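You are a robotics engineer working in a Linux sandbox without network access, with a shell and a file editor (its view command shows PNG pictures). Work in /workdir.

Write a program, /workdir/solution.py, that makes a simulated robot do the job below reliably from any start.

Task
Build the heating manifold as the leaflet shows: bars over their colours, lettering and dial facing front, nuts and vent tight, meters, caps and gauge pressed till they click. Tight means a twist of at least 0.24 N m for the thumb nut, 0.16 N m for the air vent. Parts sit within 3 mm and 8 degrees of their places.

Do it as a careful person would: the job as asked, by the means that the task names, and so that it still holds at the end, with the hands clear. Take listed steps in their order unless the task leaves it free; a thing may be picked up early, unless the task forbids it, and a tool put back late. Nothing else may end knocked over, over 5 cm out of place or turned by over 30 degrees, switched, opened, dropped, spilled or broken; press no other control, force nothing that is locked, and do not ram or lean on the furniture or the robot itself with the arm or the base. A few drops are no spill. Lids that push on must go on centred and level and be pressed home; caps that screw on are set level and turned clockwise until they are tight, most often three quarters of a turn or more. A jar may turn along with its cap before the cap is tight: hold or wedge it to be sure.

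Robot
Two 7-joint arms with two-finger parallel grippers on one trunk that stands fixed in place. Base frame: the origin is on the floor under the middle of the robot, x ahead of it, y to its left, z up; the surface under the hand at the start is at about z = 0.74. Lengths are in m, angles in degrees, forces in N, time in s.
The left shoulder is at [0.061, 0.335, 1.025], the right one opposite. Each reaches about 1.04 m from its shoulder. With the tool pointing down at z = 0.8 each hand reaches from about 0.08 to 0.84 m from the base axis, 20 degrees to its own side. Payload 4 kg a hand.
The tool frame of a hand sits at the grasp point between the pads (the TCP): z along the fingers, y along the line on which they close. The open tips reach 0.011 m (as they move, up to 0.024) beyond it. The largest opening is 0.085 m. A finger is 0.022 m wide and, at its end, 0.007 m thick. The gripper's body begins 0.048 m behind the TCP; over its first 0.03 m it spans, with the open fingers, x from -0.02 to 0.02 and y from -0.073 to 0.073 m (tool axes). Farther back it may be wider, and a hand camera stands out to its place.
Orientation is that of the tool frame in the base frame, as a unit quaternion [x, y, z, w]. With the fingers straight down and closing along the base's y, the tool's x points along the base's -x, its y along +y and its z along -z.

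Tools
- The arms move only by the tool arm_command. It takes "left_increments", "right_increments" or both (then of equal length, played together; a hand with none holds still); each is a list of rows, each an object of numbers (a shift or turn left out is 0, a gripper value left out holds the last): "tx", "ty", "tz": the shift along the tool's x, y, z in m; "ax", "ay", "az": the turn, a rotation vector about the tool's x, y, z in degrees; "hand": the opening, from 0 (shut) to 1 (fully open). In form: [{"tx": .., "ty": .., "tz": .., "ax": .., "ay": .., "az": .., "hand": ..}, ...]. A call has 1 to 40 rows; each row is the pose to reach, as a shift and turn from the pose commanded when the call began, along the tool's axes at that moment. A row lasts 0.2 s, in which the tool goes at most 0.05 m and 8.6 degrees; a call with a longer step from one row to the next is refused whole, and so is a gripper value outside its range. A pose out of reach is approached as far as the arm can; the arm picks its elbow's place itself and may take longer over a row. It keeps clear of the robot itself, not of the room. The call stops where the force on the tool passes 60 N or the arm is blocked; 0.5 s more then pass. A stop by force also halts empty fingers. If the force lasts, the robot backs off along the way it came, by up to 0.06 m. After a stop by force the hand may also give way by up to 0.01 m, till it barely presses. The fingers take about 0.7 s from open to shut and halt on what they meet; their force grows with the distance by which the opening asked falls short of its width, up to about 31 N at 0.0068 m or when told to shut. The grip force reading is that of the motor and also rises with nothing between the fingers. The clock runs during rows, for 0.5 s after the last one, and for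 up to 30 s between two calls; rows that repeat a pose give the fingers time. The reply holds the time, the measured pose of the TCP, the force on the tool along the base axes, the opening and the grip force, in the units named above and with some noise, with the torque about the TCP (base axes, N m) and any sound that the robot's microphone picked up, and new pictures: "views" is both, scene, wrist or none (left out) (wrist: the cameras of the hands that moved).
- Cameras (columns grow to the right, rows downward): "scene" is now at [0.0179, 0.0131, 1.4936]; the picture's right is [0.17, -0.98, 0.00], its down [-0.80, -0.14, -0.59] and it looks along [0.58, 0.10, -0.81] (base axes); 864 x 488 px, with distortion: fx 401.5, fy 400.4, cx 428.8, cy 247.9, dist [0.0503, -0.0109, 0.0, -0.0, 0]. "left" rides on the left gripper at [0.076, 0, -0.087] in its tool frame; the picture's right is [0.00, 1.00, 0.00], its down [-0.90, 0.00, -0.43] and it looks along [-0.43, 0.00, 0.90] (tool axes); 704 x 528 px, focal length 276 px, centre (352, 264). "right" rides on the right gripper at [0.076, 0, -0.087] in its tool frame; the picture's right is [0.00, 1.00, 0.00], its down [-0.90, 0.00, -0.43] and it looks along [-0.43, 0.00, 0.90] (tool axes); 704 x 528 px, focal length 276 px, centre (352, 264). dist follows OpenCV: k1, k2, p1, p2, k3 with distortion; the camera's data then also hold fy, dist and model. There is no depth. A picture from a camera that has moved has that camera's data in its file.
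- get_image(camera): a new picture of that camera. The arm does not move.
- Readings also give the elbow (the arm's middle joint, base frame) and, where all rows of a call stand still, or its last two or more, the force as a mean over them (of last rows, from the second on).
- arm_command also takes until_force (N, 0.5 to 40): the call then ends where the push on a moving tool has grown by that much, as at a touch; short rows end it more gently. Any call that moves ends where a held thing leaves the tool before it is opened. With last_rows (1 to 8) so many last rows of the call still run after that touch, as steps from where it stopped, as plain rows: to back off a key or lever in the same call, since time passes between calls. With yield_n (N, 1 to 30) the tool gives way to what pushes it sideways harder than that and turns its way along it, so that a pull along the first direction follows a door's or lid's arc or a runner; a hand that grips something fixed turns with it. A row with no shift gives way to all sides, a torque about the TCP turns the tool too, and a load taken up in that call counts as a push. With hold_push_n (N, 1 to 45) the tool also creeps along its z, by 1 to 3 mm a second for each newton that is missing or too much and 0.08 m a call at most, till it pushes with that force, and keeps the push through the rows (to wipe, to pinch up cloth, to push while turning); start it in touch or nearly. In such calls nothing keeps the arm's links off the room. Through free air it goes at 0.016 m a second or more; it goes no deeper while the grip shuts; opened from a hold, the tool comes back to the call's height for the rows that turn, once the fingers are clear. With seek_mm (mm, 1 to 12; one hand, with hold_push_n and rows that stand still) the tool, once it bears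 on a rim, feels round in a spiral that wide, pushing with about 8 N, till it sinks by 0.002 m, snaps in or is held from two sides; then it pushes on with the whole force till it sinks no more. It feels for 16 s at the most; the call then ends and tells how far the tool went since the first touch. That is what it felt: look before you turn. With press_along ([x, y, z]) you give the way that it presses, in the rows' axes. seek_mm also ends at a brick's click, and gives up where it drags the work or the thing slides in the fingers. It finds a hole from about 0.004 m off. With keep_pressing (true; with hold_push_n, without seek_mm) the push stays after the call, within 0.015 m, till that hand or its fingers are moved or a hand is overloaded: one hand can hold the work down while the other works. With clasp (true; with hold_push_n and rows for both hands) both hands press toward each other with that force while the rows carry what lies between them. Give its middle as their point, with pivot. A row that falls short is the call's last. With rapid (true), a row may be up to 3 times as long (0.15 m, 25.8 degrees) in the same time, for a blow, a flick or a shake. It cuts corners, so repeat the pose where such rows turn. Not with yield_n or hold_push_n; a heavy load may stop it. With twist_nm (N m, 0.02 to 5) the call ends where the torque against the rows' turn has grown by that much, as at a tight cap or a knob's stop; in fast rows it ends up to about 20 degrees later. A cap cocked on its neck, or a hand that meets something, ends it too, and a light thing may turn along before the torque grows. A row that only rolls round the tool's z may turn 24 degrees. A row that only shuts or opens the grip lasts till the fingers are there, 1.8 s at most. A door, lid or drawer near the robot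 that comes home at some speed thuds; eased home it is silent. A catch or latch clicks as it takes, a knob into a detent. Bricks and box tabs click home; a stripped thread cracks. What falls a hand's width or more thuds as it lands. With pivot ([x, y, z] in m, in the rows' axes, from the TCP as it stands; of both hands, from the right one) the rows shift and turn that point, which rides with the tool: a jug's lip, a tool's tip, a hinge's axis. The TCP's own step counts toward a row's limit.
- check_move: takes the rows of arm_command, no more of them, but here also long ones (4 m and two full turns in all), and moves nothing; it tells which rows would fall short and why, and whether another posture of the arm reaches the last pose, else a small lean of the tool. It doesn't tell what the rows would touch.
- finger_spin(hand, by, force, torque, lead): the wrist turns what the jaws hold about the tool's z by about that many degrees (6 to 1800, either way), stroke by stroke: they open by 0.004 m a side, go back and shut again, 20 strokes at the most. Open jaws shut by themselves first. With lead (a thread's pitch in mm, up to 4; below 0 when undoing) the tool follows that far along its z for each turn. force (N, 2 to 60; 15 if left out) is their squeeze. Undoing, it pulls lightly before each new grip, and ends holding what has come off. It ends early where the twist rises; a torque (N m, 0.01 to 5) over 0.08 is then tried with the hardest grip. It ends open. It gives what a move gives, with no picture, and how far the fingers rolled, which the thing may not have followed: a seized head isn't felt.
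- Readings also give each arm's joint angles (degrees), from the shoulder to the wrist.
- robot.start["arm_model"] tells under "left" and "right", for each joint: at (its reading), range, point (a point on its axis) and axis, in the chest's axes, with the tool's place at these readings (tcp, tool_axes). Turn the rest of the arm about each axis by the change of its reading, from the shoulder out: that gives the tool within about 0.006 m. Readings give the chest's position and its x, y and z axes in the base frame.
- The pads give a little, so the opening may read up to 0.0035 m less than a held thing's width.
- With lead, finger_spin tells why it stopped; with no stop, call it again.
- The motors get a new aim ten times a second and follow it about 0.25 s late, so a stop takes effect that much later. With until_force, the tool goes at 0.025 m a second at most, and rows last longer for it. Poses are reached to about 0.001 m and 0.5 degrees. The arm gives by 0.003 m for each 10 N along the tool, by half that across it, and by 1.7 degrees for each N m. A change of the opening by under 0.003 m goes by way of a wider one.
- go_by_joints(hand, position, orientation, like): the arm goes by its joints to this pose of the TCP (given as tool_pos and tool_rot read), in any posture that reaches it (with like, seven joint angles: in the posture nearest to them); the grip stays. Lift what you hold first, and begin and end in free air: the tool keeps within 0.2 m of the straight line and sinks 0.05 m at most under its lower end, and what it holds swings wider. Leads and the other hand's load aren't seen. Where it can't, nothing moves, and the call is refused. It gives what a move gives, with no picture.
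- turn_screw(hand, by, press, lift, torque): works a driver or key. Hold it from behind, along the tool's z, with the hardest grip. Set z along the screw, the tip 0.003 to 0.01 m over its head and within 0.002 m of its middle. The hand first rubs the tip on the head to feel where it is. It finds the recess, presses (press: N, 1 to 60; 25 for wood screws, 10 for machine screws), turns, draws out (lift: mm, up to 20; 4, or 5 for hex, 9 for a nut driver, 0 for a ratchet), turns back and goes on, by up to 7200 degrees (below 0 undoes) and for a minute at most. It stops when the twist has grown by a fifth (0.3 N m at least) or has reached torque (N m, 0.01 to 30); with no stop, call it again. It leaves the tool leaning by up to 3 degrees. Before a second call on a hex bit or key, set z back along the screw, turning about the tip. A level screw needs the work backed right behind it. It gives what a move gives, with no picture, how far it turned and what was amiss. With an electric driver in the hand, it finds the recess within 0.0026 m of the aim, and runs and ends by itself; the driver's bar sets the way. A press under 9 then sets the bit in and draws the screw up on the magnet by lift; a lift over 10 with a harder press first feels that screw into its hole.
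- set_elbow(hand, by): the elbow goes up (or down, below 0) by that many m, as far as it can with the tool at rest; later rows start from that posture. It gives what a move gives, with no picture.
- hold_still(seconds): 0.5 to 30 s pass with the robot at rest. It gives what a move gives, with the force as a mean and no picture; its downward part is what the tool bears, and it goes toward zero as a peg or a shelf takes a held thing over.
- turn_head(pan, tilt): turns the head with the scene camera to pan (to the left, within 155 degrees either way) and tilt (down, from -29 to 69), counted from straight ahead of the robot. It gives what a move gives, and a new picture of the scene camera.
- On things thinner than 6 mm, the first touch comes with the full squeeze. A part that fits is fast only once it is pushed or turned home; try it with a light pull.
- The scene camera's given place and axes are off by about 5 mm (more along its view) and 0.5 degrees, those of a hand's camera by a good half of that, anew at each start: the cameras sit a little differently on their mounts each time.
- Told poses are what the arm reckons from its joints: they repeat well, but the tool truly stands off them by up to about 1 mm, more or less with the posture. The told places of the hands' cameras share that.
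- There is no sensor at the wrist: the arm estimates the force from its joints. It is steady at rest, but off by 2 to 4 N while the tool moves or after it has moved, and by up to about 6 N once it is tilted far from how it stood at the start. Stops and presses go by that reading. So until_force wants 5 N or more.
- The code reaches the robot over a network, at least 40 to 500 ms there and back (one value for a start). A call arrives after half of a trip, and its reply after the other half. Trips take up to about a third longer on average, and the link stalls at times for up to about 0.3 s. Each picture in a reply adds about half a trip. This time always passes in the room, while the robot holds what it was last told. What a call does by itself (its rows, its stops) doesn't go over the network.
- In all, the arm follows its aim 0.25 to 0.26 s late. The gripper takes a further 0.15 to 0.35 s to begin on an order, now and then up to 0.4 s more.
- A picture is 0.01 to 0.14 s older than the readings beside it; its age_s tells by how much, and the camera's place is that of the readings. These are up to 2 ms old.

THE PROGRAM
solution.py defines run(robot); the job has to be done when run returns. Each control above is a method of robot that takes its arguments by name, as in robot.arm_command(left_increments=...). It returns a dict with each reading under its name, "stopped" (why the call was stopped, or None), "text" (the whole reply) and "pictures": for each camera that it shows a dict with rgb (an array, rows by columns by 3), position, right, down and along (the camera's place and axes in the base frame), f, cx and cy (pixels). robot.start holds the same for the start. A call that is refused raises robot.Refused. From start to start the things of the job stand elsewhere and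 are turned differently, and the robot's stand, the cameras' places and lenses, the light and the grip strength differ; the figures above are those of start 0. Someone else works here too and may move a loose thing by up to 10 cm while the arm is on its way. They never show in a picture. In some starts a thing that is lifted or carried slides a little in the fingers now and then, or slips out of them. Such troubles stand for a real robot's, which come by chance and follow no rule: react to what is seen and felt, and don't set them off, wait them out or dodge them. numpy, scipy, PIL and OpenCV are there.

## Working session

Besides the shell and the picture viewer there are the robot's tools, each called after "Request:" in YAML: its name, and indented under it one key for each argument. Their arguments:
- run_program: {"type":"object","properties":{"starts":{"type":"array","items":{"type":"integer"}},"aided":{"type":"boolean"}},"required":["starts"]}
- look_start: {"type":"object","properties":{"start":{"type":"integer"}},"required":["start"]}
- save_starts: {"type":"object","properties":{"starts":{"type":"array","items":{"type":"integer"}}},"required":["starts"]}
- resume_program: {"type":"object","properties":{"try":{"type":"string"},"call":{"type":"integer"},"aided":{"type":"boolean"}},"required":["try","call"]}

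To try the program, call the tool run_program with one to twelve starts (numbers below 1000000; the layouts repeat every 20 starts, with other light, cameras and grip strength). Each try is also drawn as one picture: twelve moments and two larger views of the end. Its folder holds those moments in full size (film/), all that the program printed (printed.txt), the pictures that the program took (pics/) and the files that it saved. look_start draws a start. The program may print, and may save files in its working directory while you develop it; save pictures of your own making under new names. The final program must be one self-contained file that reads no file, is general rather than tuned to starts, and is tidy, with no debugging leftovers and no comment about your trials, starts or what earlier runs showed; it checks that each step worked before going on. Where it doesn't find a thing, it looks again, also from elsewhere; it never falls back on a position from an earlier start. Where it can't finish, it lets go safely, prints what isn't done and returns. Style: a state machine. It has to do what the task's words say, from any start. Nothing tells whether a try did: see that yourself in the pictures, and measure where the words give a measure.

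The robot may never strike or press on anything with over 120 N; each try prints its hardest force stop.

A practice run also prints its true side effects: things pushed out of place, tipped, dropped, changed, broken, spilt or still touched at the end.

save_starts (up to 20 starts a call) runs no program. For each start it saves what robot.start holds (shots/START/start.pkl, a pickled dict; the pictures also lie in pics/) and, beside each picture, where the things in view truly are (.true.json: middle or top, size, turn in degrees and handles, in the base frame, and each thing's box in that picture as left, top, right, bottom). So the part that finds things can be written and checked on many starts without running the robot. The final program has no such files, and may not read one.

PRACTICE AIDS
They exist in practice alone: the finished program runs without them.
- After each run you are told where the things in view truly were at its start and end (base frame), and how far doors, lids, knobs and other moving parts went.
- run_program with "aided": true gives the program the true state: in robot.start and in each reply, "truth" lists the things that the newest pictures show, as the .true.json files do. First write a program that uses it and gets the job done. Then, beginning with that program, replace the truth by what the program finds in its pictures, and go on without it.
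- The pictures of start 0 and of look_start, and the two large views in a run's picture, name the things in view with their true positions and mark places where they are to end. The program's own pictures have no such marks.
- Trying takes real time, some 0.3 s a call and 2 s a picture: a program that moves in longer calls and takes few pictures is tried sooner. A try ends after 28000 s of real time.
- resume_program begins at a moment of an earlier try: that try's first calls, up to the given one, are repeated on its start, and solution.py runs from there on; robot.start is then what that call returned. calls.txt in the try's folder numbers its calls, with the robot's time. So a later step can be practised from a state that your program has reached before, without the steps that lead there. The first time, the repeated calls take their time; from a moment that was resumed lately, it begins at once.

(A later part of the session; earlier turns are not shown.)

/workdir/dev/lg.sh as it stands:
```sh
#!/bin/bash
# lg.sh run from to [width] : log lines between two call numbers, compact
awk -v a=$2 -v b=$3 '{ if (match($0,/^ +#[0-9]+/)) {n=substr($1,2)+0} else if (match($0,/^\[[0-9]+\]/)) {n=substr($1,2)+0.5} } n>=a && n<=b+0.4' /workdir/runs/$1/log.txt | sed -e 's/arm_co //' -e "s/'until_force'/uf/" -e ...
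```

Request:
run_program:
  starts: [100,101,102,103,104,105,107,110,112,114]
  aided: true

```text
start 100: the program ran to its end; ended at 1392 s after 395 calls; force stops 0; side effects: none; picture: runs/014_start100/film.png
truly, at the start (base frame, m): manifold bracket middle [0.616, 0.057, 0.789], turned -87.0 degrees; red manifold bar middle [0.738, 0.44, 0.78], turned -97.0 degrees; blue manifold bar middle [0.666, 0.449, 0.78], turned -97.0 degrees; clamp strap middle [0.464, 0.347, 0.748], turned 85.0 degrees; clamp strap middle [0.363, 0.064, 0.748], turned -169.0 degrees; red lock collar middle [0.482, 0.123, 0.752], turned 165.0 degrees; valve insert middle [0.438, -0.07, 0.755], turned 133.0 degrees; red lock collar middle [0.493, -0.203, 0.752], turned -5.0 degrees; valve insert middle [0.809, -0.411, 0.755], turned -171.0 degrees; red lock collar middle [0.826, -0.283, 0.752], turned -145.0 degrees; valve insert middle [0.638, -0.136, 0.755], turned -61.0 degrees; thumb nut middle [0.437, 0.448, 0.749], turned -100.0 degrees; thumb nut middle [0.545, 0.473, 0.749], turned -97.0 degrees; flow meter middle [0.735, -0.2, 0.775], turned -93.0 degrees; blue valve cap middle [0.561, -0.182, 0.759], turned 29.0 degrees; flow meter middle [0.732, -0.26, 0.775], turned -93.0 degrees
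truly, at the end (base frame, m): manifold bracket middle [0.616, 0.056, 0.789], turned -87.0 degrees; red manifold bar middle [0.571, 0.054, 0.794], turned -87.0 degrees; blue manifold bar middle [0.66, 0.059, 0.794], turned -87.0 degrees; clamp strap middle [0.61, 0.181, 0.814], turned 93.0 degrees; clamp strap middle [0.623, -0.068, 0.814], turned 93.0 degrees; red lock collar middle [0.568, 0.132, 0.824], turned 154.0 degrees; red lock collar middle [0.57, 0.082, 0.824], turned 45.0 degrees; red lock collar middle [0.573, 0.032, 0.824], turned -82.0 degrees; thumb nut middle [0.623, -0.068, 0.831], turned 172.0 degrees; thumb nut middle [0.609, 0.181, 0.831], turned -154.0 degrees; flow meter middle [0.567, 0.132, 0.844], turned -88.0 degrees; blue valve cap middle [0.656, 0.137, 0.831], turned 16.0 degrees; flow meter middle [0.569, 0.082, 0.844], turned -26.0 degrees; blue valve cap middle [0.659, 0.087, 0.831], turned -35.0 degrees; flow meter middle [0.572, 0.032, 0.844], turned -86.0 degrees; blue valve cap middle [0.662, 0.037, 0.831], turned -8.0 degrees
meter 1: the meter is not where it was
meter 1: the meter is not where it was
meter 1: the meter is not where it was
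meter 1: the meter is not where it was
meter 1: the meter is not where it was
meter 1: the meter is not where it was
meter 1: the meter is not where it was
meter 1: the meter is not where it was
The manifold is built.

start 101: the program ran to its end; ended at 1340 s after 341 calls; force stops 0; side effects: none; picture: runs/014_start101/film.png
truly, at the start (base frame, m): manifold bracket middle [0.591, 0.057, 0.789], turned -24.0 degrees; red manifold bar middle [0.781, 0.37, 0.78], turned -88.0 degrees; blue manifold bar middle [0.709, 0.368, 0.78], turned -88.0 degrees; clamp strap middle [0.403, 0.309, 0.748], turned 70.0 degrees; clamp strap middle [0.426, 0.468, 0.748], turned 157.0 degrees; red lock collar middle [0.778, -0.419, 0.752], turned -118.0 degrees; valve insert middle [0.427, -0.342, 0.755], turned 29.0 degrees; red lock collar middle [0.564, -0.418, 0.752], turned -127.0 degrees; valve insert middle [0.884, -0.25, 0.755], turned -89.0 degrees; red lock collar middle [0.386, -0.224, 0.752], turned 114.0 degrees; valve insert middle [0.53, -0.119, 0.755], turned 7.0 degrees; thumb nut middle [0.556, 0.373, 0.749], turned -59.0 degrees; thumb nut middle [0.624, 0.341, 0.749], turned -22.0 degrees; flow meter middle [0.776, -0.133, 0.775], turned -92.0 degrees; blue valve cap middle [0.593, -0.142, 0.759], turned -92.0 degrees; flow meter middle [0.774, -0.193, 0.775], turned -92.0 degrees
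truly, at the end (base frame, m): manifold bracket middle [0.591, 0.057, 0.789], turned -24.0 degrees; red manifold bar middle [0.572, 0.017, 0.794], turned -24.0 degrees; blue manifold bar middle [0.609, 0.099, 0.794], turned -24.0 degrees; clamp strap middle [0.478, 0.109, 0.814], turned -24.0 degrees; clamp strap middle [0.705, 0.006, 0.814], turned 155.0 degrees; red lock collar middle [0.591, 0.008, 0.824], turned -111.0 degrees; red lock collar middle [0.546, 0.028, 0.824], turned -106.0 degrees; red lock collar middle [0.5, 0.048, 0.824], turned 106.0 degrees; thumb nut middle [0.705, 0.006, 0.831], turned -111.0 degrees; thumb nut middle [0.477, 0.108, 0.831], turned -77.0 degrees; flow meter middle [0.501, 0.049, 0.844], turned -87.0 degrees; blue valve cap middle [0.538, 0.131, 0.831], turned -71.0 degrees; flow meter middle [0.546, 0.028, 0.844], turned -24.0 degrees; blue valve cap middle [0.63, 0.09, 0.831], turned -82.0 degrees; flow meter middle [0.592, 0.008, 0.844], turned -143.0 degrees; blue valve cap middle [0.584, 0.11, 0.831], turned -93.0 degrees
The manifold is built.

start 102: the program ran to its end; ended at 737 s after 174 calls; force stops 0; side effects: none; picture: runs/014_start102/film.png
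truly, at the start (base frame, m): manifold bracket middle [0.57, -0.075, 0.789], turned 24.0 degrees; red manifold bar middle [0.795, 0.257, 0.78], turned -90.0 degrees; blue manifold bar middle [0.723, 0.257, 0.78], turned -90.0 degrees; clamp strap middle [0.493, 0.174, 0.748], turned -124.0 degrees; clamp strap middle [0.387, 0.295, 0.748], turned -164.0 degrees; red lock collar middle [0.497, -0.345, 0.752], turned 43.0 degrees; valve insert middle [0.888, -0.392, 0.755], turned 96.0 degrees; red lock collar middle [0.524, -0.414, 0.752], turned -54.0 degrees; valve insert middle [0.603, -0.342, 0.755], turned 17.0 degrees; red lock collar middle [0.54, -0.569, 0.752], turned 121.0 degrees; valve insert middle [0.392, -0.339, 0.755], turned -92.0 degrees; thumb nut middle [0.5, 0.26, 0.749], turned -148.0 degrees; thumb nut middle [0.538, 0.334, 0.749], turned -142.0 degrees; flow meter middle [0.786, -0.331, 0.775], turned -88.0 degrees; blue valve cap middle [0.69, -0.253, 0.759], turned -7.0 degrees; flow meter middle [0.788, -0.391, 0.775], turned -88.0 degrees
truly, at the end (base frame, m): manifold bracket middle [0.57, -0.075, 0.789], turned 24.0 degrees; red manifold bar middle [0.589, -0.116, 0.794], turned 24.0 degrees; blue manifold bar middle [0.552, -0.034, 0.794], turned 24.0 degrees; clamp strap middle [0.456, -0.125, 0.814], turned -156.0 degrees; clamp strap middle [0.684, -0.024, 0.814], turned 24.0 degrees; red lock collar middle [0.497, -0.345, 0.752], turned 43.0 degrees; valve insert middle [0.888, -0.392, 0.755], turned 96.0 degrees; red lock collar middle [0.524, -0.414, 0.752], turned -54.0 degrees; valve insert middle [0.526, -0.046, 0.828], turned 25.0 degrees; red lock collar middle [0.54, -0.569, 0.752], turned 121.0 degrees; valve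 insert middle [0.481, -0.067, 0.828], turned -97.0 degrees; thumb nut middle [0.456, -0.126, 0.831], turned 125.0 degrees; thumb nut middle [0.684, -0.024, 0.831], turned 178.0 degrees; flow meter middle [0.786, -0.331, 0.775], turned -88.0 degrees; blue valve cap middle [0.69, -0.253, 0.759], turned -7.0 degrees; flow meter middle [0.788, -0.391, 0.775], turned -88.0 degrees
insert 3: no insert can be taken hold of
insert 3: no insert can be taken hold of
insert 3: no insert can be taken hold of
Not done: insert 3, cap 1, cap 2, cap 3, air vent, meter 1, meter 2, meter 3, collar 1, collar 2, collar 3, gauge

start 103: the program ran to its end; ended at 1199 s after 355 calls; force stops 0; side effects: none; picture: runs/014_start103/film.png
truly, at the start (base frame, m): manifold bracket middle [0.408, 0.132, 0.789], turned -165.0 degrees; red manifold bar middle [0.729, 0.401, 0.78], turned -87.0 degrees; blue manifold bar middle [0.658, 0.397, 0.78], turned -87.0 degrees; clamp strap middle [0.65, 0.027, 0.748], turned 42.0 degrees; clamp strap middle [0.438, 0.393, 0.748], turned -42.0 degrees; red lock collar middle [0.421, -0.117, 0.752], turned 107.0 degrees; valve insert middle [0.498, -0.084, 0.755], turned 162.0 degrees; red lock collar middle [0.657, -0.513, 0.752], turned 167.0 degrees; valve insert middle [0.621, -0.091, 0.755], turned 92.0 degrees; red lock collar middle [0.388, -0.434, 0.752], turned -59.0 degrees; valve insert middle [0.566, -0.434, 0.755], turned -85.0 degrees; thumb nut middle [0.581, 0.332, 0.749], turned -94.0 degrees; thumb nut middle [0.464, 0.291, 0.749], turned -79.0 degrees; flow meter middle [0.722, -0.233, 0.775], turned -85.0 degrees; blue valve cap middle [0.564, -0.247, 0.759], turned -97.0 degrees; flow meter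 middle [0.727, -0.292, 0.775], turned -85.0 degrees
truly, at the end (base frame, m): manifold bracket middle [0.409, 0.132, 0.789], turned -165.0 degrees; red manifold bar middle [0.397, 0.175, 0.794], turned -165.0 degrees; blue manifold bar middle [0.42, 0.088, 0.794], turned -165.0 degrees; clamp strap middle [0.53, 0.163, 0.814], turned 15.0 degrees; clamp strap middle [0.288, 0.099, 0.814], turned -165.0 degrees; red lock collar middle [0.473, 0.194, 0.824], turned 137.0 degrees; red lock collar middle [0.376, 0.168, 0.824], turned -133.0 degrees; red lock collar middle [0.424, 0.182, 0.824], turned 1.0 degrees; thumb nut middle [0.288, 0.1, 0.831], turned -175.0 degrees; thumb nut middle [0.529, 0.164, 0.831], turned -131.0 degrees; flow meter middle [0.472, 0.195, 0.844], turned -45.0 degrees; blue valve cap middle [0.447, 0.095, 0.831], turned -66.0 degrees; flow meter middle [0.424, 0.182, 0.844], turned -46.0 degrees; blue valve cap middle [0.496, 0.108, 0.831], turned -90.0 degrees; flow meter middle [0.376, 0.169, 0.844], turned 14.0 degrees; blue valve cap middle [0.399, 0.083, 0.831], turned -20.0 degrees
The manifold is built.

start 104: the program ran to its end; ended at 1261 s after 372 calls; force stops 0; side effects: none; picture: runs/014_start104/film.png
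truly, at the start (base frame, m): manifold bracket middle [0.492, -0.035, 0.789], turned 88.0 degrees; red manifold bar middle [0.746, 0.295, 0.78], turned -90.0 degrees; blue manifold bar middle [0.674, 0.295, 0.78], turned -90.0 degrees; clamp strap middle [0.44, 0.17, 0.748], turned -86.0 degrees; clamp strap middle [0.59, 0.199, 0.748], turned -26.0 degrees; red lock collar middle [0.374, -0.373, 0.752], turned -91.0 degrees; valve insert middle [0.824, -0.366, 0.755], turned 40.0 degrees; red lock collar middle [0.724, -0.064, 0.752], turned -176.0 degrees; valve insert middle [0.665, -0.059, 0.755], turned -53.0 degrees; red lock collar middle [0.462, -0.394, 0.752], turned 138.0 degrees; valve insert middle [0.757, -0.16, 0.755], turned 35.0 degrees; thumb nut middle [0.429, 0.307, 0.749], turned -126.0 degrees; thumb nut middle [0.59, 0.317, 0.749], turned -146.0 degrees; flow meter middle [0.729, -0.289, 0.775], turned -90.0 degrees; blue valve cap middle [0.502, -0.287, 0.759], turned -99.0 degrees; flow meter middle [0.729, -0.349, 0.775], turned -90.0 degrees
truly, at the end (base frame, m): manifold bracket middle [0.492, -0.035, 0.789], turned 88.0 degrees; red manifold bar middle [0.537, -0.035, 0.794], turned 88.0 degrees; blue manifold bar middle [0.447, -0.033, 0.794], turned 89.0 degrees; clamp strap middle [0.488, -0.159, 0.814], turned 89.0 degrees; clamp strap middle [0.495, 0.09, 0.814], turned -92.0 degrees; red lock collar middle [0.538, -0.013, 0.824], turned -33.0 degrees; red lock collar middle [0.534, -0.113, 0.824], turned -133.0 degrees; red lock collar middle [0.536, -0.063, 0.824], turned -149.0 degrees; thumb nut middle [0.488, -0.16, 0.831], turned 153.0 degrees; thumb nut middle [0.495, 0.09, 0.831], turned 151.0 degrees; flow meter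 middle [0.534, -0.113, 0.844], turned -92.0 degrees; blue valve cap middle [0.444, -0.111, 0.831], turned -43.0 degrees; flow meter middle [0.536, -0.063, 0.844], turned -32.0 degrees; blue valve cap middle [0.446, -0.061, 0.831], turned -19.0 degrees; flow meter middle [0.537, -0.013, 0.844], turned 28.0 degrees; blue valve cap middle [0.447, -0.011, 0.831], turned 75.0 degrees
The manifold is built.

start 105: the program ran to its end; ended at 1172 s after 341 calls; force stops 0; side effects: none; picture: runs/014_start105/film.png
truly, at the start (base frame, m): manifold bracket middle [0.572, 0.041, 0.789], turned -88.0 degrees; red manifold bar middle [0.733, 0.396, 0.78], turned -94.0 degrees; blue manifold bar middle [0.661, 0.4, 0.78], turned -94.0 degrees; clamp strap middle [0.404, 0.081, 0.748], turned -136.0 degrees; clamp strap middle [0.49, 0.283, 0.748], turned -4.0 degrees; red lock collar middle [0.554, -0.425, 0.752], turned 115.0 degrees; valve insert middle [0.492, -0.278, 0.755], turned 47.0 degrees; red lock collar middle [0.737, 0.024, 0.752], turned -145.0 degrees; valve insert middle [0.806, -0.271, 0.755], turned -172.0 degrees; red lock collar middle [0.674, -0.481, 0.752], turned 35.0 degrees; valve insert middle [0.714, 0.138, 0.755], turned -103.0 degrees; thumb nut middle [0.472, 0.396, 0.749], turned -120.0 degrees; thumb nut middle [0.538, 0.489, 0.749], turned -69.0 degrees; flow meter middle [0.731, -0.175, 0.775], turned -90.0 degrees; blue valve cap middle [0.511, -0.201, 0.759], turned 54.0 degrees; flow meter middle [0.732, -0.235, 0.775], turned -90.0 degrees
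truly, at the end (base frame, m): manifold bracket middle [0.572, 0.041, 0.789], turned -88.0 degrees; red manifold bar middle [0.527, 0.04, 0.794], turned -88.0 degrees; blue manifold bar middle [0.617, 0.042, 0.794], turned -88.0 degrees; clamp strap middle [0.577, -0.084, 0.814], turned -89.0 degrees; clamp strap middle [0.568, 0.166, 0.814], turned 92.0 degrees; red lock collar middle [0.526, 0.068, 0.824], turned -167.0 degrees; red lock collar middle [0.525, 0.118, 0.824], turned -172.0 degrees; red lock collar middle [0.529, 0.018, 0.824], turned 112.0 degrees; thumb nut middle [0.568, 0.165, 0.831], turned 178.0 degrees; thumb nut middle [0.577, -0.084, 0.831], turned -154.0 degrees; flow meter middle [0.524, 0.118, 0.844], turned -89.0 degrees; blue valve cap middle [0.614, 0.12, 0.831], turned 44.0 degrees; flow meter middle [0.526, 0.068, 0.844], turned -27.0 degrees; blue valve cap middle [0.616, 0.07, 0.831], turned -51.0 degrees; flow meter middle [0.528, 0.018, 0.844], turned -88.0 degrees; blue valve cap middle [0.618, 0.02, 0.831], turned -33.0 degrees
The manifold is built.

start 107: the program ran to its end; ended at 1319 s after 354 calls; force stops 0; side effects: none; picture: runs/014_start107/film.png
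truly, at the start (base frame, m): manifold bracket middle [0.45, 0.115, 0.789], turned -102.0 degrees; red manifold bar middle [0.782, 0.339, 0.78], turned -90.0 degrees; blue manifold bar middle [0.71, 0.339, 0.78], turned -90.0 degrees; clamp strap middle [0.52, 0.333, 0.748], turned 101.0 degrees; clamp strap middle [0.686, 0.131, 0.748], turned 76.0 degrees; red lock collar middle [0.62, -0.085, 0.752], turned -176.0 degrees; valve insert middle [0.878, -0.343, 0.755], turned 45.0 degrees; red lock collar middle [0.608, -0.002, 0.752], turned -104.0 degrees; valve insert middle [0.701, -0.027, 0.755], turned -151.0 degrees; red lock collar middle [0.604, -0.265, 0.752], turned -104.0 degrees; valve insert middle [0.557, -0.221, 0.755], turned 83.0 degrees; thumb nut middle [0.534, 0.489, 0.749], turned -65.0 degrees; thumb nut middle [0.597, 0.479, 0.749], turned -85.0 degrees; flow meter middle [0.782, -0.175, 0.775], turned -90.0 degrees; blue valve cap middle [0.591, -0.155, 0.759], turned -65.0 degrees; flow meter middle [0.782, -0.235, 0.775], turned -90.0 degrees
truly, at the end (base frame, m): manifold bracket middle [0.45, 0.115, 0.789], turned -102.0 degrees; red manifold bar middle [0.406, 0.124, 0.794], turned -102.0 degrees; blue manifold bar middle [0.494, 0.105, 0.794], turned -102.0 degrees; clamp strap middle [0.476, 0.236, 0.814], turned 77.0 degrees; clamp strap middle [0.424, -0.008, 0.814], turned 78.0 degrees; red lock collar middle [0.411, 0.152, 0.824], turned 141.0 degrees; red lock collar middle [0.423, 0.2, 0.824], turned -146.0 degrees; red lock collar middle [0.402, 0.103, 0.824], turned -56.0 degrees; thumb nut middle [0.476, 0.237, 0.831], turned -122.0 degrees; thumb nut middle [0.423, -0.007, 0.831], turned 174.0 degrees; flow meter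 middle [0.422, 0.2, 0.844], turned -40.0 degrees; blue valve cap middle [0.5, 0.133, 0.831], turned -31.0 degrees; flow meter middle [0.412, 0.151, 0.844], turned -43.0 degrees; blue valve cap middle [0.51, 0.182, 0.831], turned -113.0 degrees; flow meter middle [0.401, 0.102, 0.844], turned 18.0 degrees; blue valve cap middle [0.489, 0.084, 0.831], turned -79.0 degrees
The manifold is built.

start 110: the program ran to its end; ended at 1278 s after 329 calls; force stops 0; side effects: none; picture: runs/014_start110/film.png
truly, at the start (base frame, m): manifold bracket middle [0.63, -0.044, 0.789], turned -88.0 degrees; red manifold bar middle [0.791, 0.29, 0.78], turned -90.0 degrees; blue manifold bar middle [0.719, 0.29, 0.78], turned -90.0 degrees; clamp strap middle [0.47, 0.111, 0.748], turned 14.0 degrees; clamp strap middle [0.763, -0.006, 0.748], turned 12.0 degrees; red lock collar middle [0.541, -0.465, 0.752], turned 113.0 degrees; valve insert middle [0.458, -0.092, 0.755], turned -64.0 degrees; red lock collar middle [0.444, -0.376, 0.752], turned 71.0 degrees; valve insert middle [0.791, -0.115, 0.755], turned -129.0 degrees; red lock collar middle [0.659, -0.555, 0.752], turned 89.0 degrees; valve insert middle [0.831, -0.399, 0.755], turned -131.0 degrees; thumb nut middle [0.625, 0.231, 0.749], turned -12.0 degrees; thumb nut middle [0.654, 0.348, 0.749], turned -59.0 degrees; flow meter middle [0.76, -0.279, 0.775], turned -90.0 degrees; blue valve cap middle [0.63, -0.275, 0.759], turned -66.0 degrees; flow meter middle [0.76, -0.339, 0.775], turned -90.0 degrees
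truly, at the end (base frame, m): manifold bracket middle [0.63, -0.044, 0.789], turned -88.0 degrees; red manifold bar middle [0.586, -0.046, 0.794], turned -88.0 degrees; blue manifold bar middle [0.675, -0.043, 0.794], turned -88.0 degrees; clamp strap middle [0.627, 0.081, 0.814], turned 92.0 degrees; clamp strap middle [0.635, -0.169, 0.814], turned 92.0 degrees; red lock collar middle [0.586, -0.018, 0.824], turned -166.0 degrees; valve insert middle [0.674, -0.015, 0.828], turned -88.0 degrees; red lock collar middle [0.584, 0.031, 0.824], turned 133.0 degrees; valve insert middle [0.673, 0.035, 0.828], turned -88.0 degrees; red lock collar middle [0.587, -0.068, 0.824], turned 167.0 degrees; thumb nut middle [0.626, 0.08, 0.831], turned -54.0 degrees; thumb nut middle [0.634, -0.169, 0.831], turned -139.0 degrees; flow meter middle [0.584, 0.032, 0.844], turned -89.0 degrees; blue valve cap middle [0.673, 0.035, 0.831], turned -19.0 degrees; flow meter middle [0.585, -0.018, 0.844], turned -27.0 degrees; blue valve cap middle [0.674, -0.015, 0.831], turned -40.0 degrees
The manifold is built.

start 112: the program ran to its end; ended at 2184 s after 457 calls; force stops 1, the hardest at 60 N; side effects: none; picture: runs/014_start112/film.png
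truly, at the start (base frame, m): manifold bracket middle [0.586, -0.035, 0.789], turned 96.0 degrees; red manifold bar middle [0.798, 0.319, 0.78], turned -90.0 degrees; blue manifold bar middle [0.726, 0.319, 0.78], turned -90.0 degrees; clamp strap middle [0.536, 0.161, 0.748], turned 82.0 degrees; clamp strap middle [0.493, 0.268, 0.748], turned 107.0 degrees; red lock collar middle [0.742, -0.543, 0.752], turned 0.0 degrees; valve insert middle [0.454, -0.419, 0.755], turned 8.0 degrees; red lock collar middle [0.515, -0.478, 0.752], turned -126.0 degrees; valve insert middle [0.838, -0.34, 0.755], turned 11.0 degrees; red lock collar middle [0.807, -0.503, 0.752], turned 109.0 degrees; valve insert middle [0.428, -0.288, 0.755], turned 73.0 degrees; thumb nut middle [0.556, 0.377, 0.749], turned -125.0 degrees; thumb nut middle [0.661, 0.271, 0.749], turned 55.0 degrees; flow meter middle [0.758, -0.247, 0.775], turned -88.0 degrees; blue valve cap middle [0.557, -0.289, 0.759], turned 9.0 degrees; flow meter middle [0.76, -0.307, 0.775], turned -88.0 degrees
truly, at the end (base frame, m): manifold bracket middle [0.585, -0.035, 0.789], turned 96.0 degrees; red manifold bar middle [0.63, -0.031, 0.794], turned 96.0 degrees; blue manifold bar middle [0.541, -0.04, 0.794], turned 96.0 degrees; clamp strap middle [0.599, -0.16, 0.814], turned -84.0 degrees; clamp strap middle [0.573, 0.089, 0.814], turned 96.0 degrees; red lock collar middle [0.628, -0.01, 0.824], turned 81.0 degrees; red lock collar middle [0.639, -0.109, 0.824], turned -45.0 degrees; red lock collar middle [0.634, -0.059, 0.824], turned -155.0 degrees; thumb nut middle [0.572, 0.089, 0.831], turned 159.0 degrees; thumb nut middle [0.598, -0.159, 0.831], turned -21.0 degrees; flow meter middle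 [0.638, -0.109, 0.844], turned -84.0 degrees; blue valve cap middle [0.549, -0.118, 0.831], turned 75.0 degrees; flow meter middle [0.633, -0.059, 0.844], turned -23.0 degrees; blue valve cap middle [0.544, -0.068, 0.831], turned -14.0 degrees; flow meter middle [0.628, -0.009, 0.844], turned 37.0 degrees; blue valve cap middle [0.538, -0.018, 0.831], turned 22.0 degrees
thumb nut 2: the force on the tool passed its limit at 60 N (the readings are from after the stop); the commanded pose is now the measured one
thumb nut 2: it does not sit as it should
thumb nut 2: stopped in row 4 (left hand): the held thing left the tool; the commanded pose is now the measured one
thumb nut 2: it does not sit as it should
thumb nut 2: stopped in row 4 (left hand): the held thing left the tool; the commanded pose is now the measured one
thumb nut 2: it does not sit as it should
thumb nut 2: stopped in row 4 (left hand): the held thing left the tool; the commanded pose is now the measured one
thumb nut 2: the grip shut on nothing
thumb nut 2: the grip shut on nothing
The manifold is built.

start 114: the program ran to its end; ended at 279 s after 122 calls; force stops 0; side effects: none; picture: runs/014_start114/film.png
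truly, at the start (base frame, m): manifold bracket middle [0.596, 0.045, 0.789], turned 157.0 degrees; red manifold bar middle [0.732, 0.395, 0.78], turned -88.0 degrees; blue manifold bar middle [0.66, 0.393, 0.78], turned -88.0 degrees; clamp strap middle [0.491, 0.279, 0.748], turned -11.0 degrees; clamp strap middle [0.323, 0.407, 0.748], turned -177.0 degrees; red lock collar middle [0.523, -0.408, 0.752], turned 93.0 degrees; valve insert middle [0.395, -0.329, 0.755], turned -155.0 degrees; red lock collar middle [0.673, -0.444, 0.752], turned -108.0 degrees; valve insert middle [0.814, -0.291, 0.755], turned -74.0 degrees; red lock collar middle [0.685, -0.508, 0.752], turned -130.0 degrees; valve insert middle [0.549, -0.288, 0.755], turned -51.0 degrees; thumb nut middle [0.51, 0.435, 0.749], turned -122.0 degrees; thumb nut middle [0.576, 0.49, 0.749], turned -113.0 degrees; flow meter middle [0.732, -0.175, 0.775], turned -90.0 degrees; blue valve cap middle [0.5, -0.181, 0.759], turned 36.0 degrees; flow meter middle [0.732, -0.235, 0.775], turned -90.0 degrees
truly, at the end (base frame, m): manifold bracket middle [0.596, 0.045, 0.789], turned 157.0 degrees; red manifold bar middle [0.613, 0.087, 0.794], turned 158.0 degrees; blue manifold bar middle [0.579, 0.003, 0.794], turned 157.0 degrees; clamp strap middle [0.711, -0.003, 0.814], turned -22.0 degrees; clamp strap middle [0.481, 0.092, 0.814], turned -23.0 degrees; red lock collar middle [0.523, -0.408, 0.752], turned 93.0 degrees; valve insert middle [0.395, -0.329, 0.755], turned -155.0 degrees; red lock collar middle [0.673, -0.444, 0.752], turned -108.0 degrees; valve insert middle [0.814, -0.291, 0.755], turned -74.0 degrees; red lock collar middle [0.685, -0.508, 0.752], turned -130.0 degrees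; valve insert middle [0.549, -0.288, 0.755], turned -51.0 degrees; thumb nut middle [0.711, -0.003, 0.838], turned 171.0 degrees; thumb nut middle [0.576, 0.49, 0.749], turned -113.0 degrees; flow meter middle [0.732, -0.175, 0.775], turned -90.0 degrees; blue valve cap middle [0.5, -0.181, 0.759], turned 36.0 degrees; flow meter middle [0.732, -0.235, 0.775], turned -90.0 degrees
thumb nut 1: no hand can get at it
thumb nut 1: no hand can get at it
thumb nut 1: no hand can get at it
thumb nut 1: no hand can get at it
thumb nut 1: no hand can get at it
thumb nut 1: no hand can get at it
thumb nut 1: no hand can get at it
thumb nut 1: no hand can get at it
thumb nut 1: no hand can get at it
thumb nut 1: no hand can get at it
thumb nut 1: no hand can get at it
thumb nut 1: no hand can get at it
Not done: thumb nut 1, thumb nut 2, insert 1, insert 2, insert 3, cap 1, cap 2, cap 3, air vent, meter 1, meter 2, meter 3, collar 1, collar 2, collar 3, gauge
```

```bash
cd /workdir && for s in 100 101 102 103 104 105 107 110 112 114; do echo == $s; grep -c RELAY runs/014_start$s/log.txt; grep -E "^\[[0-9]+\] (search|recover|set_down|regrip|press)" runs/014_start$s/log.txt | awk '{print $2,$3,$4}' | uniq -c | tr '\n' ';' | tr -s ' '; echo; done; ls runs/014_start100
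```

```text
== 100
0
 13 search red bar; 2 regrip thumb nut; 1 press cap 1; 1 press cap 2; 1 press cap 3; 1 regrip air vent; 8 search meter 1; 1 press meter 1; 1 press meter 2; 1 press meter 3; 1 press gauge ;
== 101
0
 2 regrip thumb nut; 1 press cap 1; 1 press cap 2; 1 press cap 3; 1 regrip air vent; 1 press meter 1; 1 press meter 2; 1 press meter 3; 1 press gauge ;
== 102
0
 2 regrip thumb nut; 3 recover insert 3;
== 103
0
 2 regrip thumb nut; 1 press cap 1; 1 press cap 2; 1 press cap 3; 1 regrip air vent; 1 press meter 1; 1 press meter 2; 1 press meter 3; 1 press gauge ;
== 104
0
 11 search red bar; 1 search strap 2; 2 regrip thumb nut; 1 press cap 1; 1 press cap 2; 1 press cap 3; 1 regrip air vent; 1 press meter 1; 1 press meter 2; 1 press meter 3; 1 press gauge ;
== 105
0
 2 regrip thumb nut; 1 press cap 1; 1 press cap 2; 1 press cap 3; 1 regrip air vent; 1 press meter 1; 1 press meter 2; 1 press meter 3; 1 press gauge ;
== 107
0
 12 search red bar; 2 regrip thumb nut; 1 press cap 1; 1 press cap 2; 1 press cap 3; 1 regrip air vent; 1 press meter 1; 1 press meter 2; 1 press meter 3; 1 press gauge ;
== 110
0
 2 regrip thumb nut; 1 press cap 1; 1 press cap 2; 1 press cap 3; 1 regrip air vent; 1 press meter 1; 1 press meter 2; 1 press meter 3; 1 press gauge ;
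== 112
2
 10 search red bar; 1 set_down strap 1; 2 regrip thumb nut; 7 recover thumb nut; 1 regrip thumb nut; 1 recover thumb nut; 1 regrip thumb nut; 1 recover thumb nut; 1 regrip thumb nut; 1 press cap 1; 1 press cap 2; 1 press cap 3; 1 regrip air vent; 1 press meter 1; 1 press meter 2; 1 press meter 3; 1 press gauge ;
== 114
0
 1 regrip thumb nut; 1 recover thumb nut; 1 regrip thumb nut; 1 recover thumb nut; 1 regrip thumb nut; 1 recover thumb nut; 1 regrip thumb nut; 1 recover thumb nut; 1 regrip thumb nut; 1 recover thumb nut; 1 regrip thumb nut; 1 recover thumb nut; 1 regrip thumb nut; 1 recover thumb nut; 1 regrip thumb nut; 1 recover thumb nut; 1 regrip thumb nut; 1 recover thumb nut; 1 regrip thumb nut; 1 recover thumb nut; 1 regrip thumb nut; 1 recover thumb nut; 1 regrip thumb nut; 1 recover thumb nut;
calls.txt
ck
film
film.png
log.txt
pics
printed.txt
solution.py
```

View /workdir/runs/014_start110/film.png

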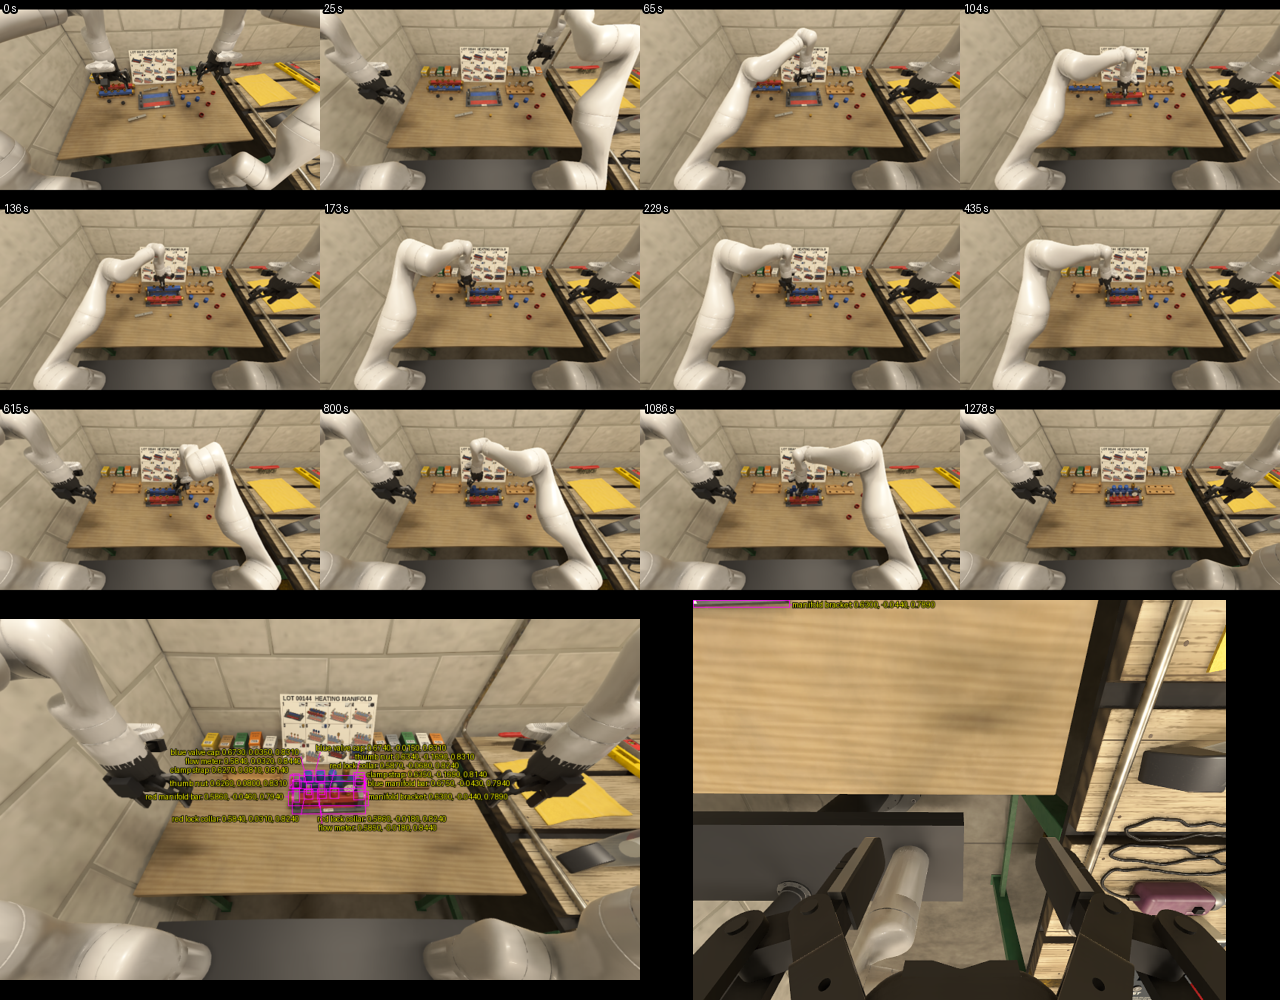

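```bash
cd /workdir && grep -n -E "^\[[0-9]+\] .*thumb nut 2" runs/014_start112/log.txt | head -8; a=$(grep -E "^\[[0-9]+\] .*thumb nut 2" runs/014_start112/log.txt | head -1 | tr -d '[' | cut -d']' -f1); dev/lg.sh 014_start112 $a $((a+52)) 170
```

```text
345:[139] approach thumb nut 2
349:[141] grasp thumb nut 2
356:[146] carry thumb nut 2
364:[147] seat thumb nut 2
369:[149] release thumb nut 2
374:[153] inspect thumb nut 2
376:[153] regrip thumb nut 2
384:[158] tighten thumb nut 2
#139 t601 r n1 pic -> [597.5,-159.1,889.4] w85.3 F[1,0.4,-0.9] j3,7 18,-110   
[139] inspect thumb nut 1
match thumb nut [1.1,0.1,0.1,0]
[139] choose thumb nut 1
plan thumb nut 2 left thumb nut [557.4,375.7,740,-0,0] hand yaw 180 lean 0  cpu 0.1
[139] approach thumb nut 2
#140 t605 r n16 -> [349,-445.8,1068.6] w85.3 F[1.8,-0.1,-0.3] j3,7 12,23   
#141 t609 l n13 pic -> [556.3,375.6,803.9] w85.3 F[-0.6,-1.4,1.9] j3,7 10,13   
plan thumb nut 2 left thumb nut [557,375.9,740,-0,0] hand yaw 180 lean 0  cpu 0.2
[141] grasp thumb nut 2
#142 t611 l n1 -> [556.1,375.6,804.3] w44.4 F[0,-1.5,2.5] j3,7 10,13   
#143 t612 l n2 -> [556.2,376.5,784.7] w44.4 F[1.1,-0.7,1.2] j3,7 9,13   
#144 t614 l n5 {uf: 12} -> [557.3,376,767.1] w44.4 F[2.2,1.2,0.2] j3,7 8,14   
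#145 t615 l n1 -> [557.3,375.8,767.1] w31.6 F[2.2,1.2,0.5] j3,7 8,14   
T thumb nut [557,377,771,-125,1]
#146 t616 l n4 -> [558,375.6,789.3] w31.6 F[1.5,-0.6,0.4] j3,7 9,13   
[146] carry thumb nut 2
T thumb nut [573,89,877,-150,1]
#147 t619 l n9 pic -> [573.5,87.3,894.8] w31.6 F[0.5,-0.6,-0.6] j3,7 5,2   
fit follow_slide d [-0.4,0.1,0.3,0,0.7] at [573.1,87.4,876] q0.50
fit follow_slide d [-2.6,0,-2.4,-0,1] at [571.2,88.4,873.7] q0.56
fit follow_slide d [0.2,0.1,0.2,-0,0.3] at [573.7,87.2,866.1] q0.30
fit follow_slide d [-1.7,-0,-0.5,0,1.2] at [572,88.1,861.8] q0.33
fit carry d [0.4,0.5,0.1,-0.1,0] at [585.6,-36.7,740.3] q0.59
[147] seat thumb nut 2
T thumb nut [573,88,858,-150,1]
#148 t620 l n3 -> [573.4,87.2,876.5] w31.6 F[-0.1,-0.2,-0.7] j3,7 5,2   
T thumb nut [573,89,838,-150,0]
#149 t623 l n10 {uf: 8} -> [573.8,87.8,856.2] w31.6 F[-2.1,1.1,6.5] j3,7 5,2   
[149] release thumb nut 2
#150 t625 l n1 -> [573.7,87.8,856.3] w44.7 F[0.5,0.2,1.7] j3,7 5,2   
#151 t626 l n4 -> [574.9,88,873.4] w44.7 F[0.7,0.6,0.6] j3,7 5,2   
#152 t628 l n3 -> [573.8,88.2,888.2] w44.7 F[0.4,0.5,2.6] j3,7 5,2   
#153 t629 l n1 pic -> [573.8,88.1,888.3] w84.7 F[0.2,0.8,2.5] j3,7 5,2   
[153] inspect thumb nut 2
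match thumb nut [-0.5,0.1,-0.2,-0]
[153] regrip thumb nut 2
#154 t630 l n1 pic -> [573.5,87.4,894.4] w84.7 F[0.6,1.3,0.5] j3,7 5,2   
match thumb nut [-0.5,0.1,0,-0]
#155 t632 l n1 -> [573.7,87.6,894.3] w44.7 F[0.8,0.5,0.5] j3,7 5,2   
#156 t633 l n2 -> [573.3,87.9,874.8] w44.7 F[-0.1,0.4,0.3] j3,7 5,2   
#157 t635 l n5 {uf: 12} -> [573.2,87.9,855.3] w44.7 F[0.1,-1.1,1.8] j3,7 5,2   
#158 t636 l n1 -> [573.1,88.2,855.7] w31.6 F[-0.1,-2.1,1.6] j3,7 4,2   
plan thumb nut 2 left thumb nut [573.2,88,829.3,-24.5,0] hand yaw 155 lean 0  cpu 0.2
[158] tighten thumb nut 2
T thumb nut [573,89,835,19,0]
#159 t700 finger l n0 {'by': 1800,'force': 20,'torque': 0.34,'lead': 1.25} -> [573.9,87.7,855.4] w48.1 F[1,1.7,-0.2] j3,7 -47,162  {'fingers rolled': 910,'strokes': 6} 
T thumb nut [573,89,833,17,0]
#160 t761 finger l n0 {'by': 1800,'force': 20,'torque': 0.34,'lead': 1.25} -> [573.6,88.3,855.8] w47.6 F[0.3,-0.6,-1.1] j3,7 -48,162  {'fingers rolled': 720,'strokes': 5}
T thumb nut [573,89,831,178,0]
#161 t832 finger l n0 {'by': 1800,'force': 20,'torque': 0.34,'lead': 1.25} -> [574.3,89,856] w47.3 F[0.8,0.1,-0.1] j3,7 -32,96  {'fingers rolled': 646,'strokes': 6} 
#162 t892 finger l n0 {'by': 1800,'force': 20,'torque': 0.34,'lead': 1.25} -> [574.1,87.5,856.7] w47.3 F[1.9,-1.8,0.9] j3,7 -110,176  {'fingers rolled': 441,'strokes': 5}
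#163 t903 finger l n0 {'by': 1800,'force': 20,'torque': 0.34,'lead': 1.25} -> [550.6,135,825] w48.4 F[1.9,7.2,0.7] j3,7 -87,-5 the force on the tool passed its limit at 6
>> thumb nut 2: the force on the tool passed its limit at 60 N (the readings are from after the stop); the commanded pose is now the measured one
[163] recover thumb nut 2
#164 t904 l n1 -> [550.5,134.8,825] w48.4 F[1.2,7.2,1.4] j3,7 -87,-5  {'stops so far': '1,the hardest at 60 N'} 
#165 t905 l n4 -> [552.3,130.1,843] w48.1 F[2.3,0.5,0.4] j3,7 -87,-4  {'stops so far': '1,the hardest at 60 N'} 
#166 t909 set_el l n0 {'by': 0.3} -> [552.8,130.2,843.1] w48.1 F[0.8,0.4,0.2] j3,7 -10,32  {'stops so far': '1,the hardest at 60 N'} 
#167 t910 l n4 -> [551.8,130.4,857.8] w48.1 F[-0.1,0.1,-1.5] j3,7 -10,31  {'stops so far': '1,the hardest at 60 N'} 
#168 t912 l n1 pic -> [551.8,130.3,858.1] w84.7 F[0,-0.5,-1.8] j3,7 -10,31  {'stops so far': '1,the hardest at 60 N'} 
[168] choose thumb nut 2
[168] inspect thumb nut 2
match thumb nut [-0.3,-0,-6.8,0]
#169 t914 l n9 pic -> [572.9,88,918.5] w84.7 F[2.5,-0.8,-1] j3,7 -20,60  {'stops so far': '1,the hardest at 60 N'} 
match thumb nut [0.5,-0.9,-4.7,-0]
#170 t919 l n21 pic -> [572.9,88.4,918.6] w84.7 F[-0.4,0.7,0] j3,7 13,-62  {'stops so far': '1,the hardest at 60 N'} 
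match thumb nut [0.4,0.5,-5,0]
>> thumb nut 2: it does not sit as it should
[170] recover thumb nut 2
#171 t920 l n2 -> [573,88.6,933.2] w84.7 F[1.5,-0.6,1.6] j3,7 13,-63  {'stops so far': '1,the hardest at 60 N'} 
#172 t921 l n1 pic -> [573.1,88.5,933] w84.7 F[1.7,-0.6,1.4] j3,7 13,-63  {'stops so far': '1,the hardest at 60 N'} 
[172] choose thumb nut 2
plan thumb nut 2 left thumb nut [573.8,88.3,824.3,-24.5,0] hand yaw 185 lean 0  cpu 0.3
[172] approach thumb nut 2
#173 t924 l n7 pic -> [574.1,87.9,890.1] w84.7 F[-0.2,-0.1,-1] j3,7 4,-29  {'stops so far': '1,the hardest at 60 N'} 
match thumb nut [0.6,-0.3,-0,-0]
plan thumb nut 2 left thumb nut [574.2,87.8,824.3,-24.5,0] hand yaw 185 lean -0  cpu 0.2
[173] grasp thumb nut 2
#174 t925 l n1 -> [574.2,87.9,890.1] w44.7 F[-0.5,-0.1,-0.6] j3,7 4,-29  {'stops so far': '1,the hardest at 60 N'} 
#175 t926 l n2 -> [574.4,88.3,868.9] w44.7 F[-0.2,-0.9,0.2] j3,7 4,-28  {'stops so far': '1,the hardest at 60 N'} 
#176 t928 l n5 {uf: 12} -> [573.5,87.3,851.3] w44.7 F[0.8,-0.5,1.2] j3,7 4,-28  {'stops so far': '1,the hardest at 60 N'} 
#177 t930 l n1 -> [574.2,88,851.6] w31.3 F[0.5,1.7,0.2] j3,7 4,-28  {'stops so far': '1,the hardest at 60 N'} 
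#178 t932 l n4 -> [576.3,84.8,881.6] w0.0 F[1.6,0.8,-0.2] j3,7 4,-29 @ 4 : the held thing left the tool {'stops so far': '1,the hardest at 60 N'} 
>> thumb nut 2: stopped in row 4 : the held thing left the tool; the commanded pose is now the measured one
[178] recover thumb nut 2
#179 t932 l n1 -> [576.3,85.2,880.4] w0.0 F[1.3,1.3,-0.3] j3,7 4,-29  {'stops so far': '1,the hardest at 60 N'} 
#180 t934 l n3 -> [575.8,85.5,895.6] w0.0 F[1.3,0.1,0] j3,7 4,-29  {'stops so far': '1,the hardest at 60 N'} 
#181 t936 l n1 pic -> [575.8,85.4,895.4] w85.3 F[0.9,-0.2,-0.1] j3,7 4,-29  {'stops so far': '1,the hardest at 60 N'} 
[181] choose thumb nut 2
[181] inspect thumb nut 2
match thumb nut [-0,0.4,-5.1,-0]
#182 t940 l n16 pic -> [574.2,87.9,918.3] w85.3 F[0.3,-2.2,-0.3] j3,7 -22,60  {'stops so far': '1,the hardest at 60 N'} 
match thumb nut [0.8,-0.5,-4.6,-0]
#183 t944 l n21 pic -> [573.4,87,918.8] w85.3 F[1.1,2.1,-0.1] j3,7 13,-64  {'stops so far': '1,the hardest at 60 N'} 
match thumb nut [-0.7,0.2,-5.2,0]
>> thumb nut 2: it does not sit as it should
[183] recover thumb nut 2
#184 t946 l n2 -> [573.2,87.4,934] w85.3 F[0.9,1.1,-0.4] j3,7 13,-64  {'stops so far': '1,the hardest at 60 N'} 
#185 t946 l n1 pic -> [573.1,87.3,933.6] w85.3 F[0.9,1.2,-0.4] j3,7 13,-64  {'stops so far': '1,the hardest at 60 N'} 
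[185] choose thumb nut 2
plan thumb nut 2 left thumb nut [573.7,88.4,824.1,-84.5,0] hand yaw 185 lean 0  cpu 0.2
[185] approach thumb nut 2
#186 t949 l n7 pic -> [574.2,87.9,889.7] w85.3 F[1.3,-1,-0.8] j3,7 3,-29  {'stops so far': '1,the hardest at 60 N'} 
match thumb nut [0.6,0.2,-0,0]
plan thumb nut 2 left thumb nut [573.9,87.9,824.1,-84.5,0] hand yaw 185 lean 0  cpu 0.2
[186] grasp thumb nut 2
#187 t951 l n1 -> [574.1,88,889.6] w44.4 F[1.6,-1.5,-0.7] j3,7 3,-29  {'stops so far': '1,the hardest at 60 N'} 
#188 t952 l n2 -> [574.1,88,869.3] w44.4 F[0.6,-0.7,-0.2] j3,7 3,-29  {'stops so far': '1,the hardest at 60 N'} 
#189 t954 l n5 {uf: 12} -> [573.4,87.7,849.9] w44.4 F[0.3,1.5,0.3] j3,7 3,-29  {'stops so far': '1,the hardest at 60 N'} 
#190 t955 l n1 -> [573.4,88.1,850.6] w31.3 F[0.5,2.3,0] j3,7 3,-29  {'stops so far': '1,the hardest at 60 N'} 
#191 t957 l n4 -> [575.1,86.8,877.3] w0.0 F[0.5,-0.2,0] j3,7 3,-29 @ 4 : the held thing left the tool {'stops so far': '1,the hardest at 60 N'} 
>> thumb nut 2: stopped in row 4 : the held thing left the tool; the commanded pose is now the measured one
```

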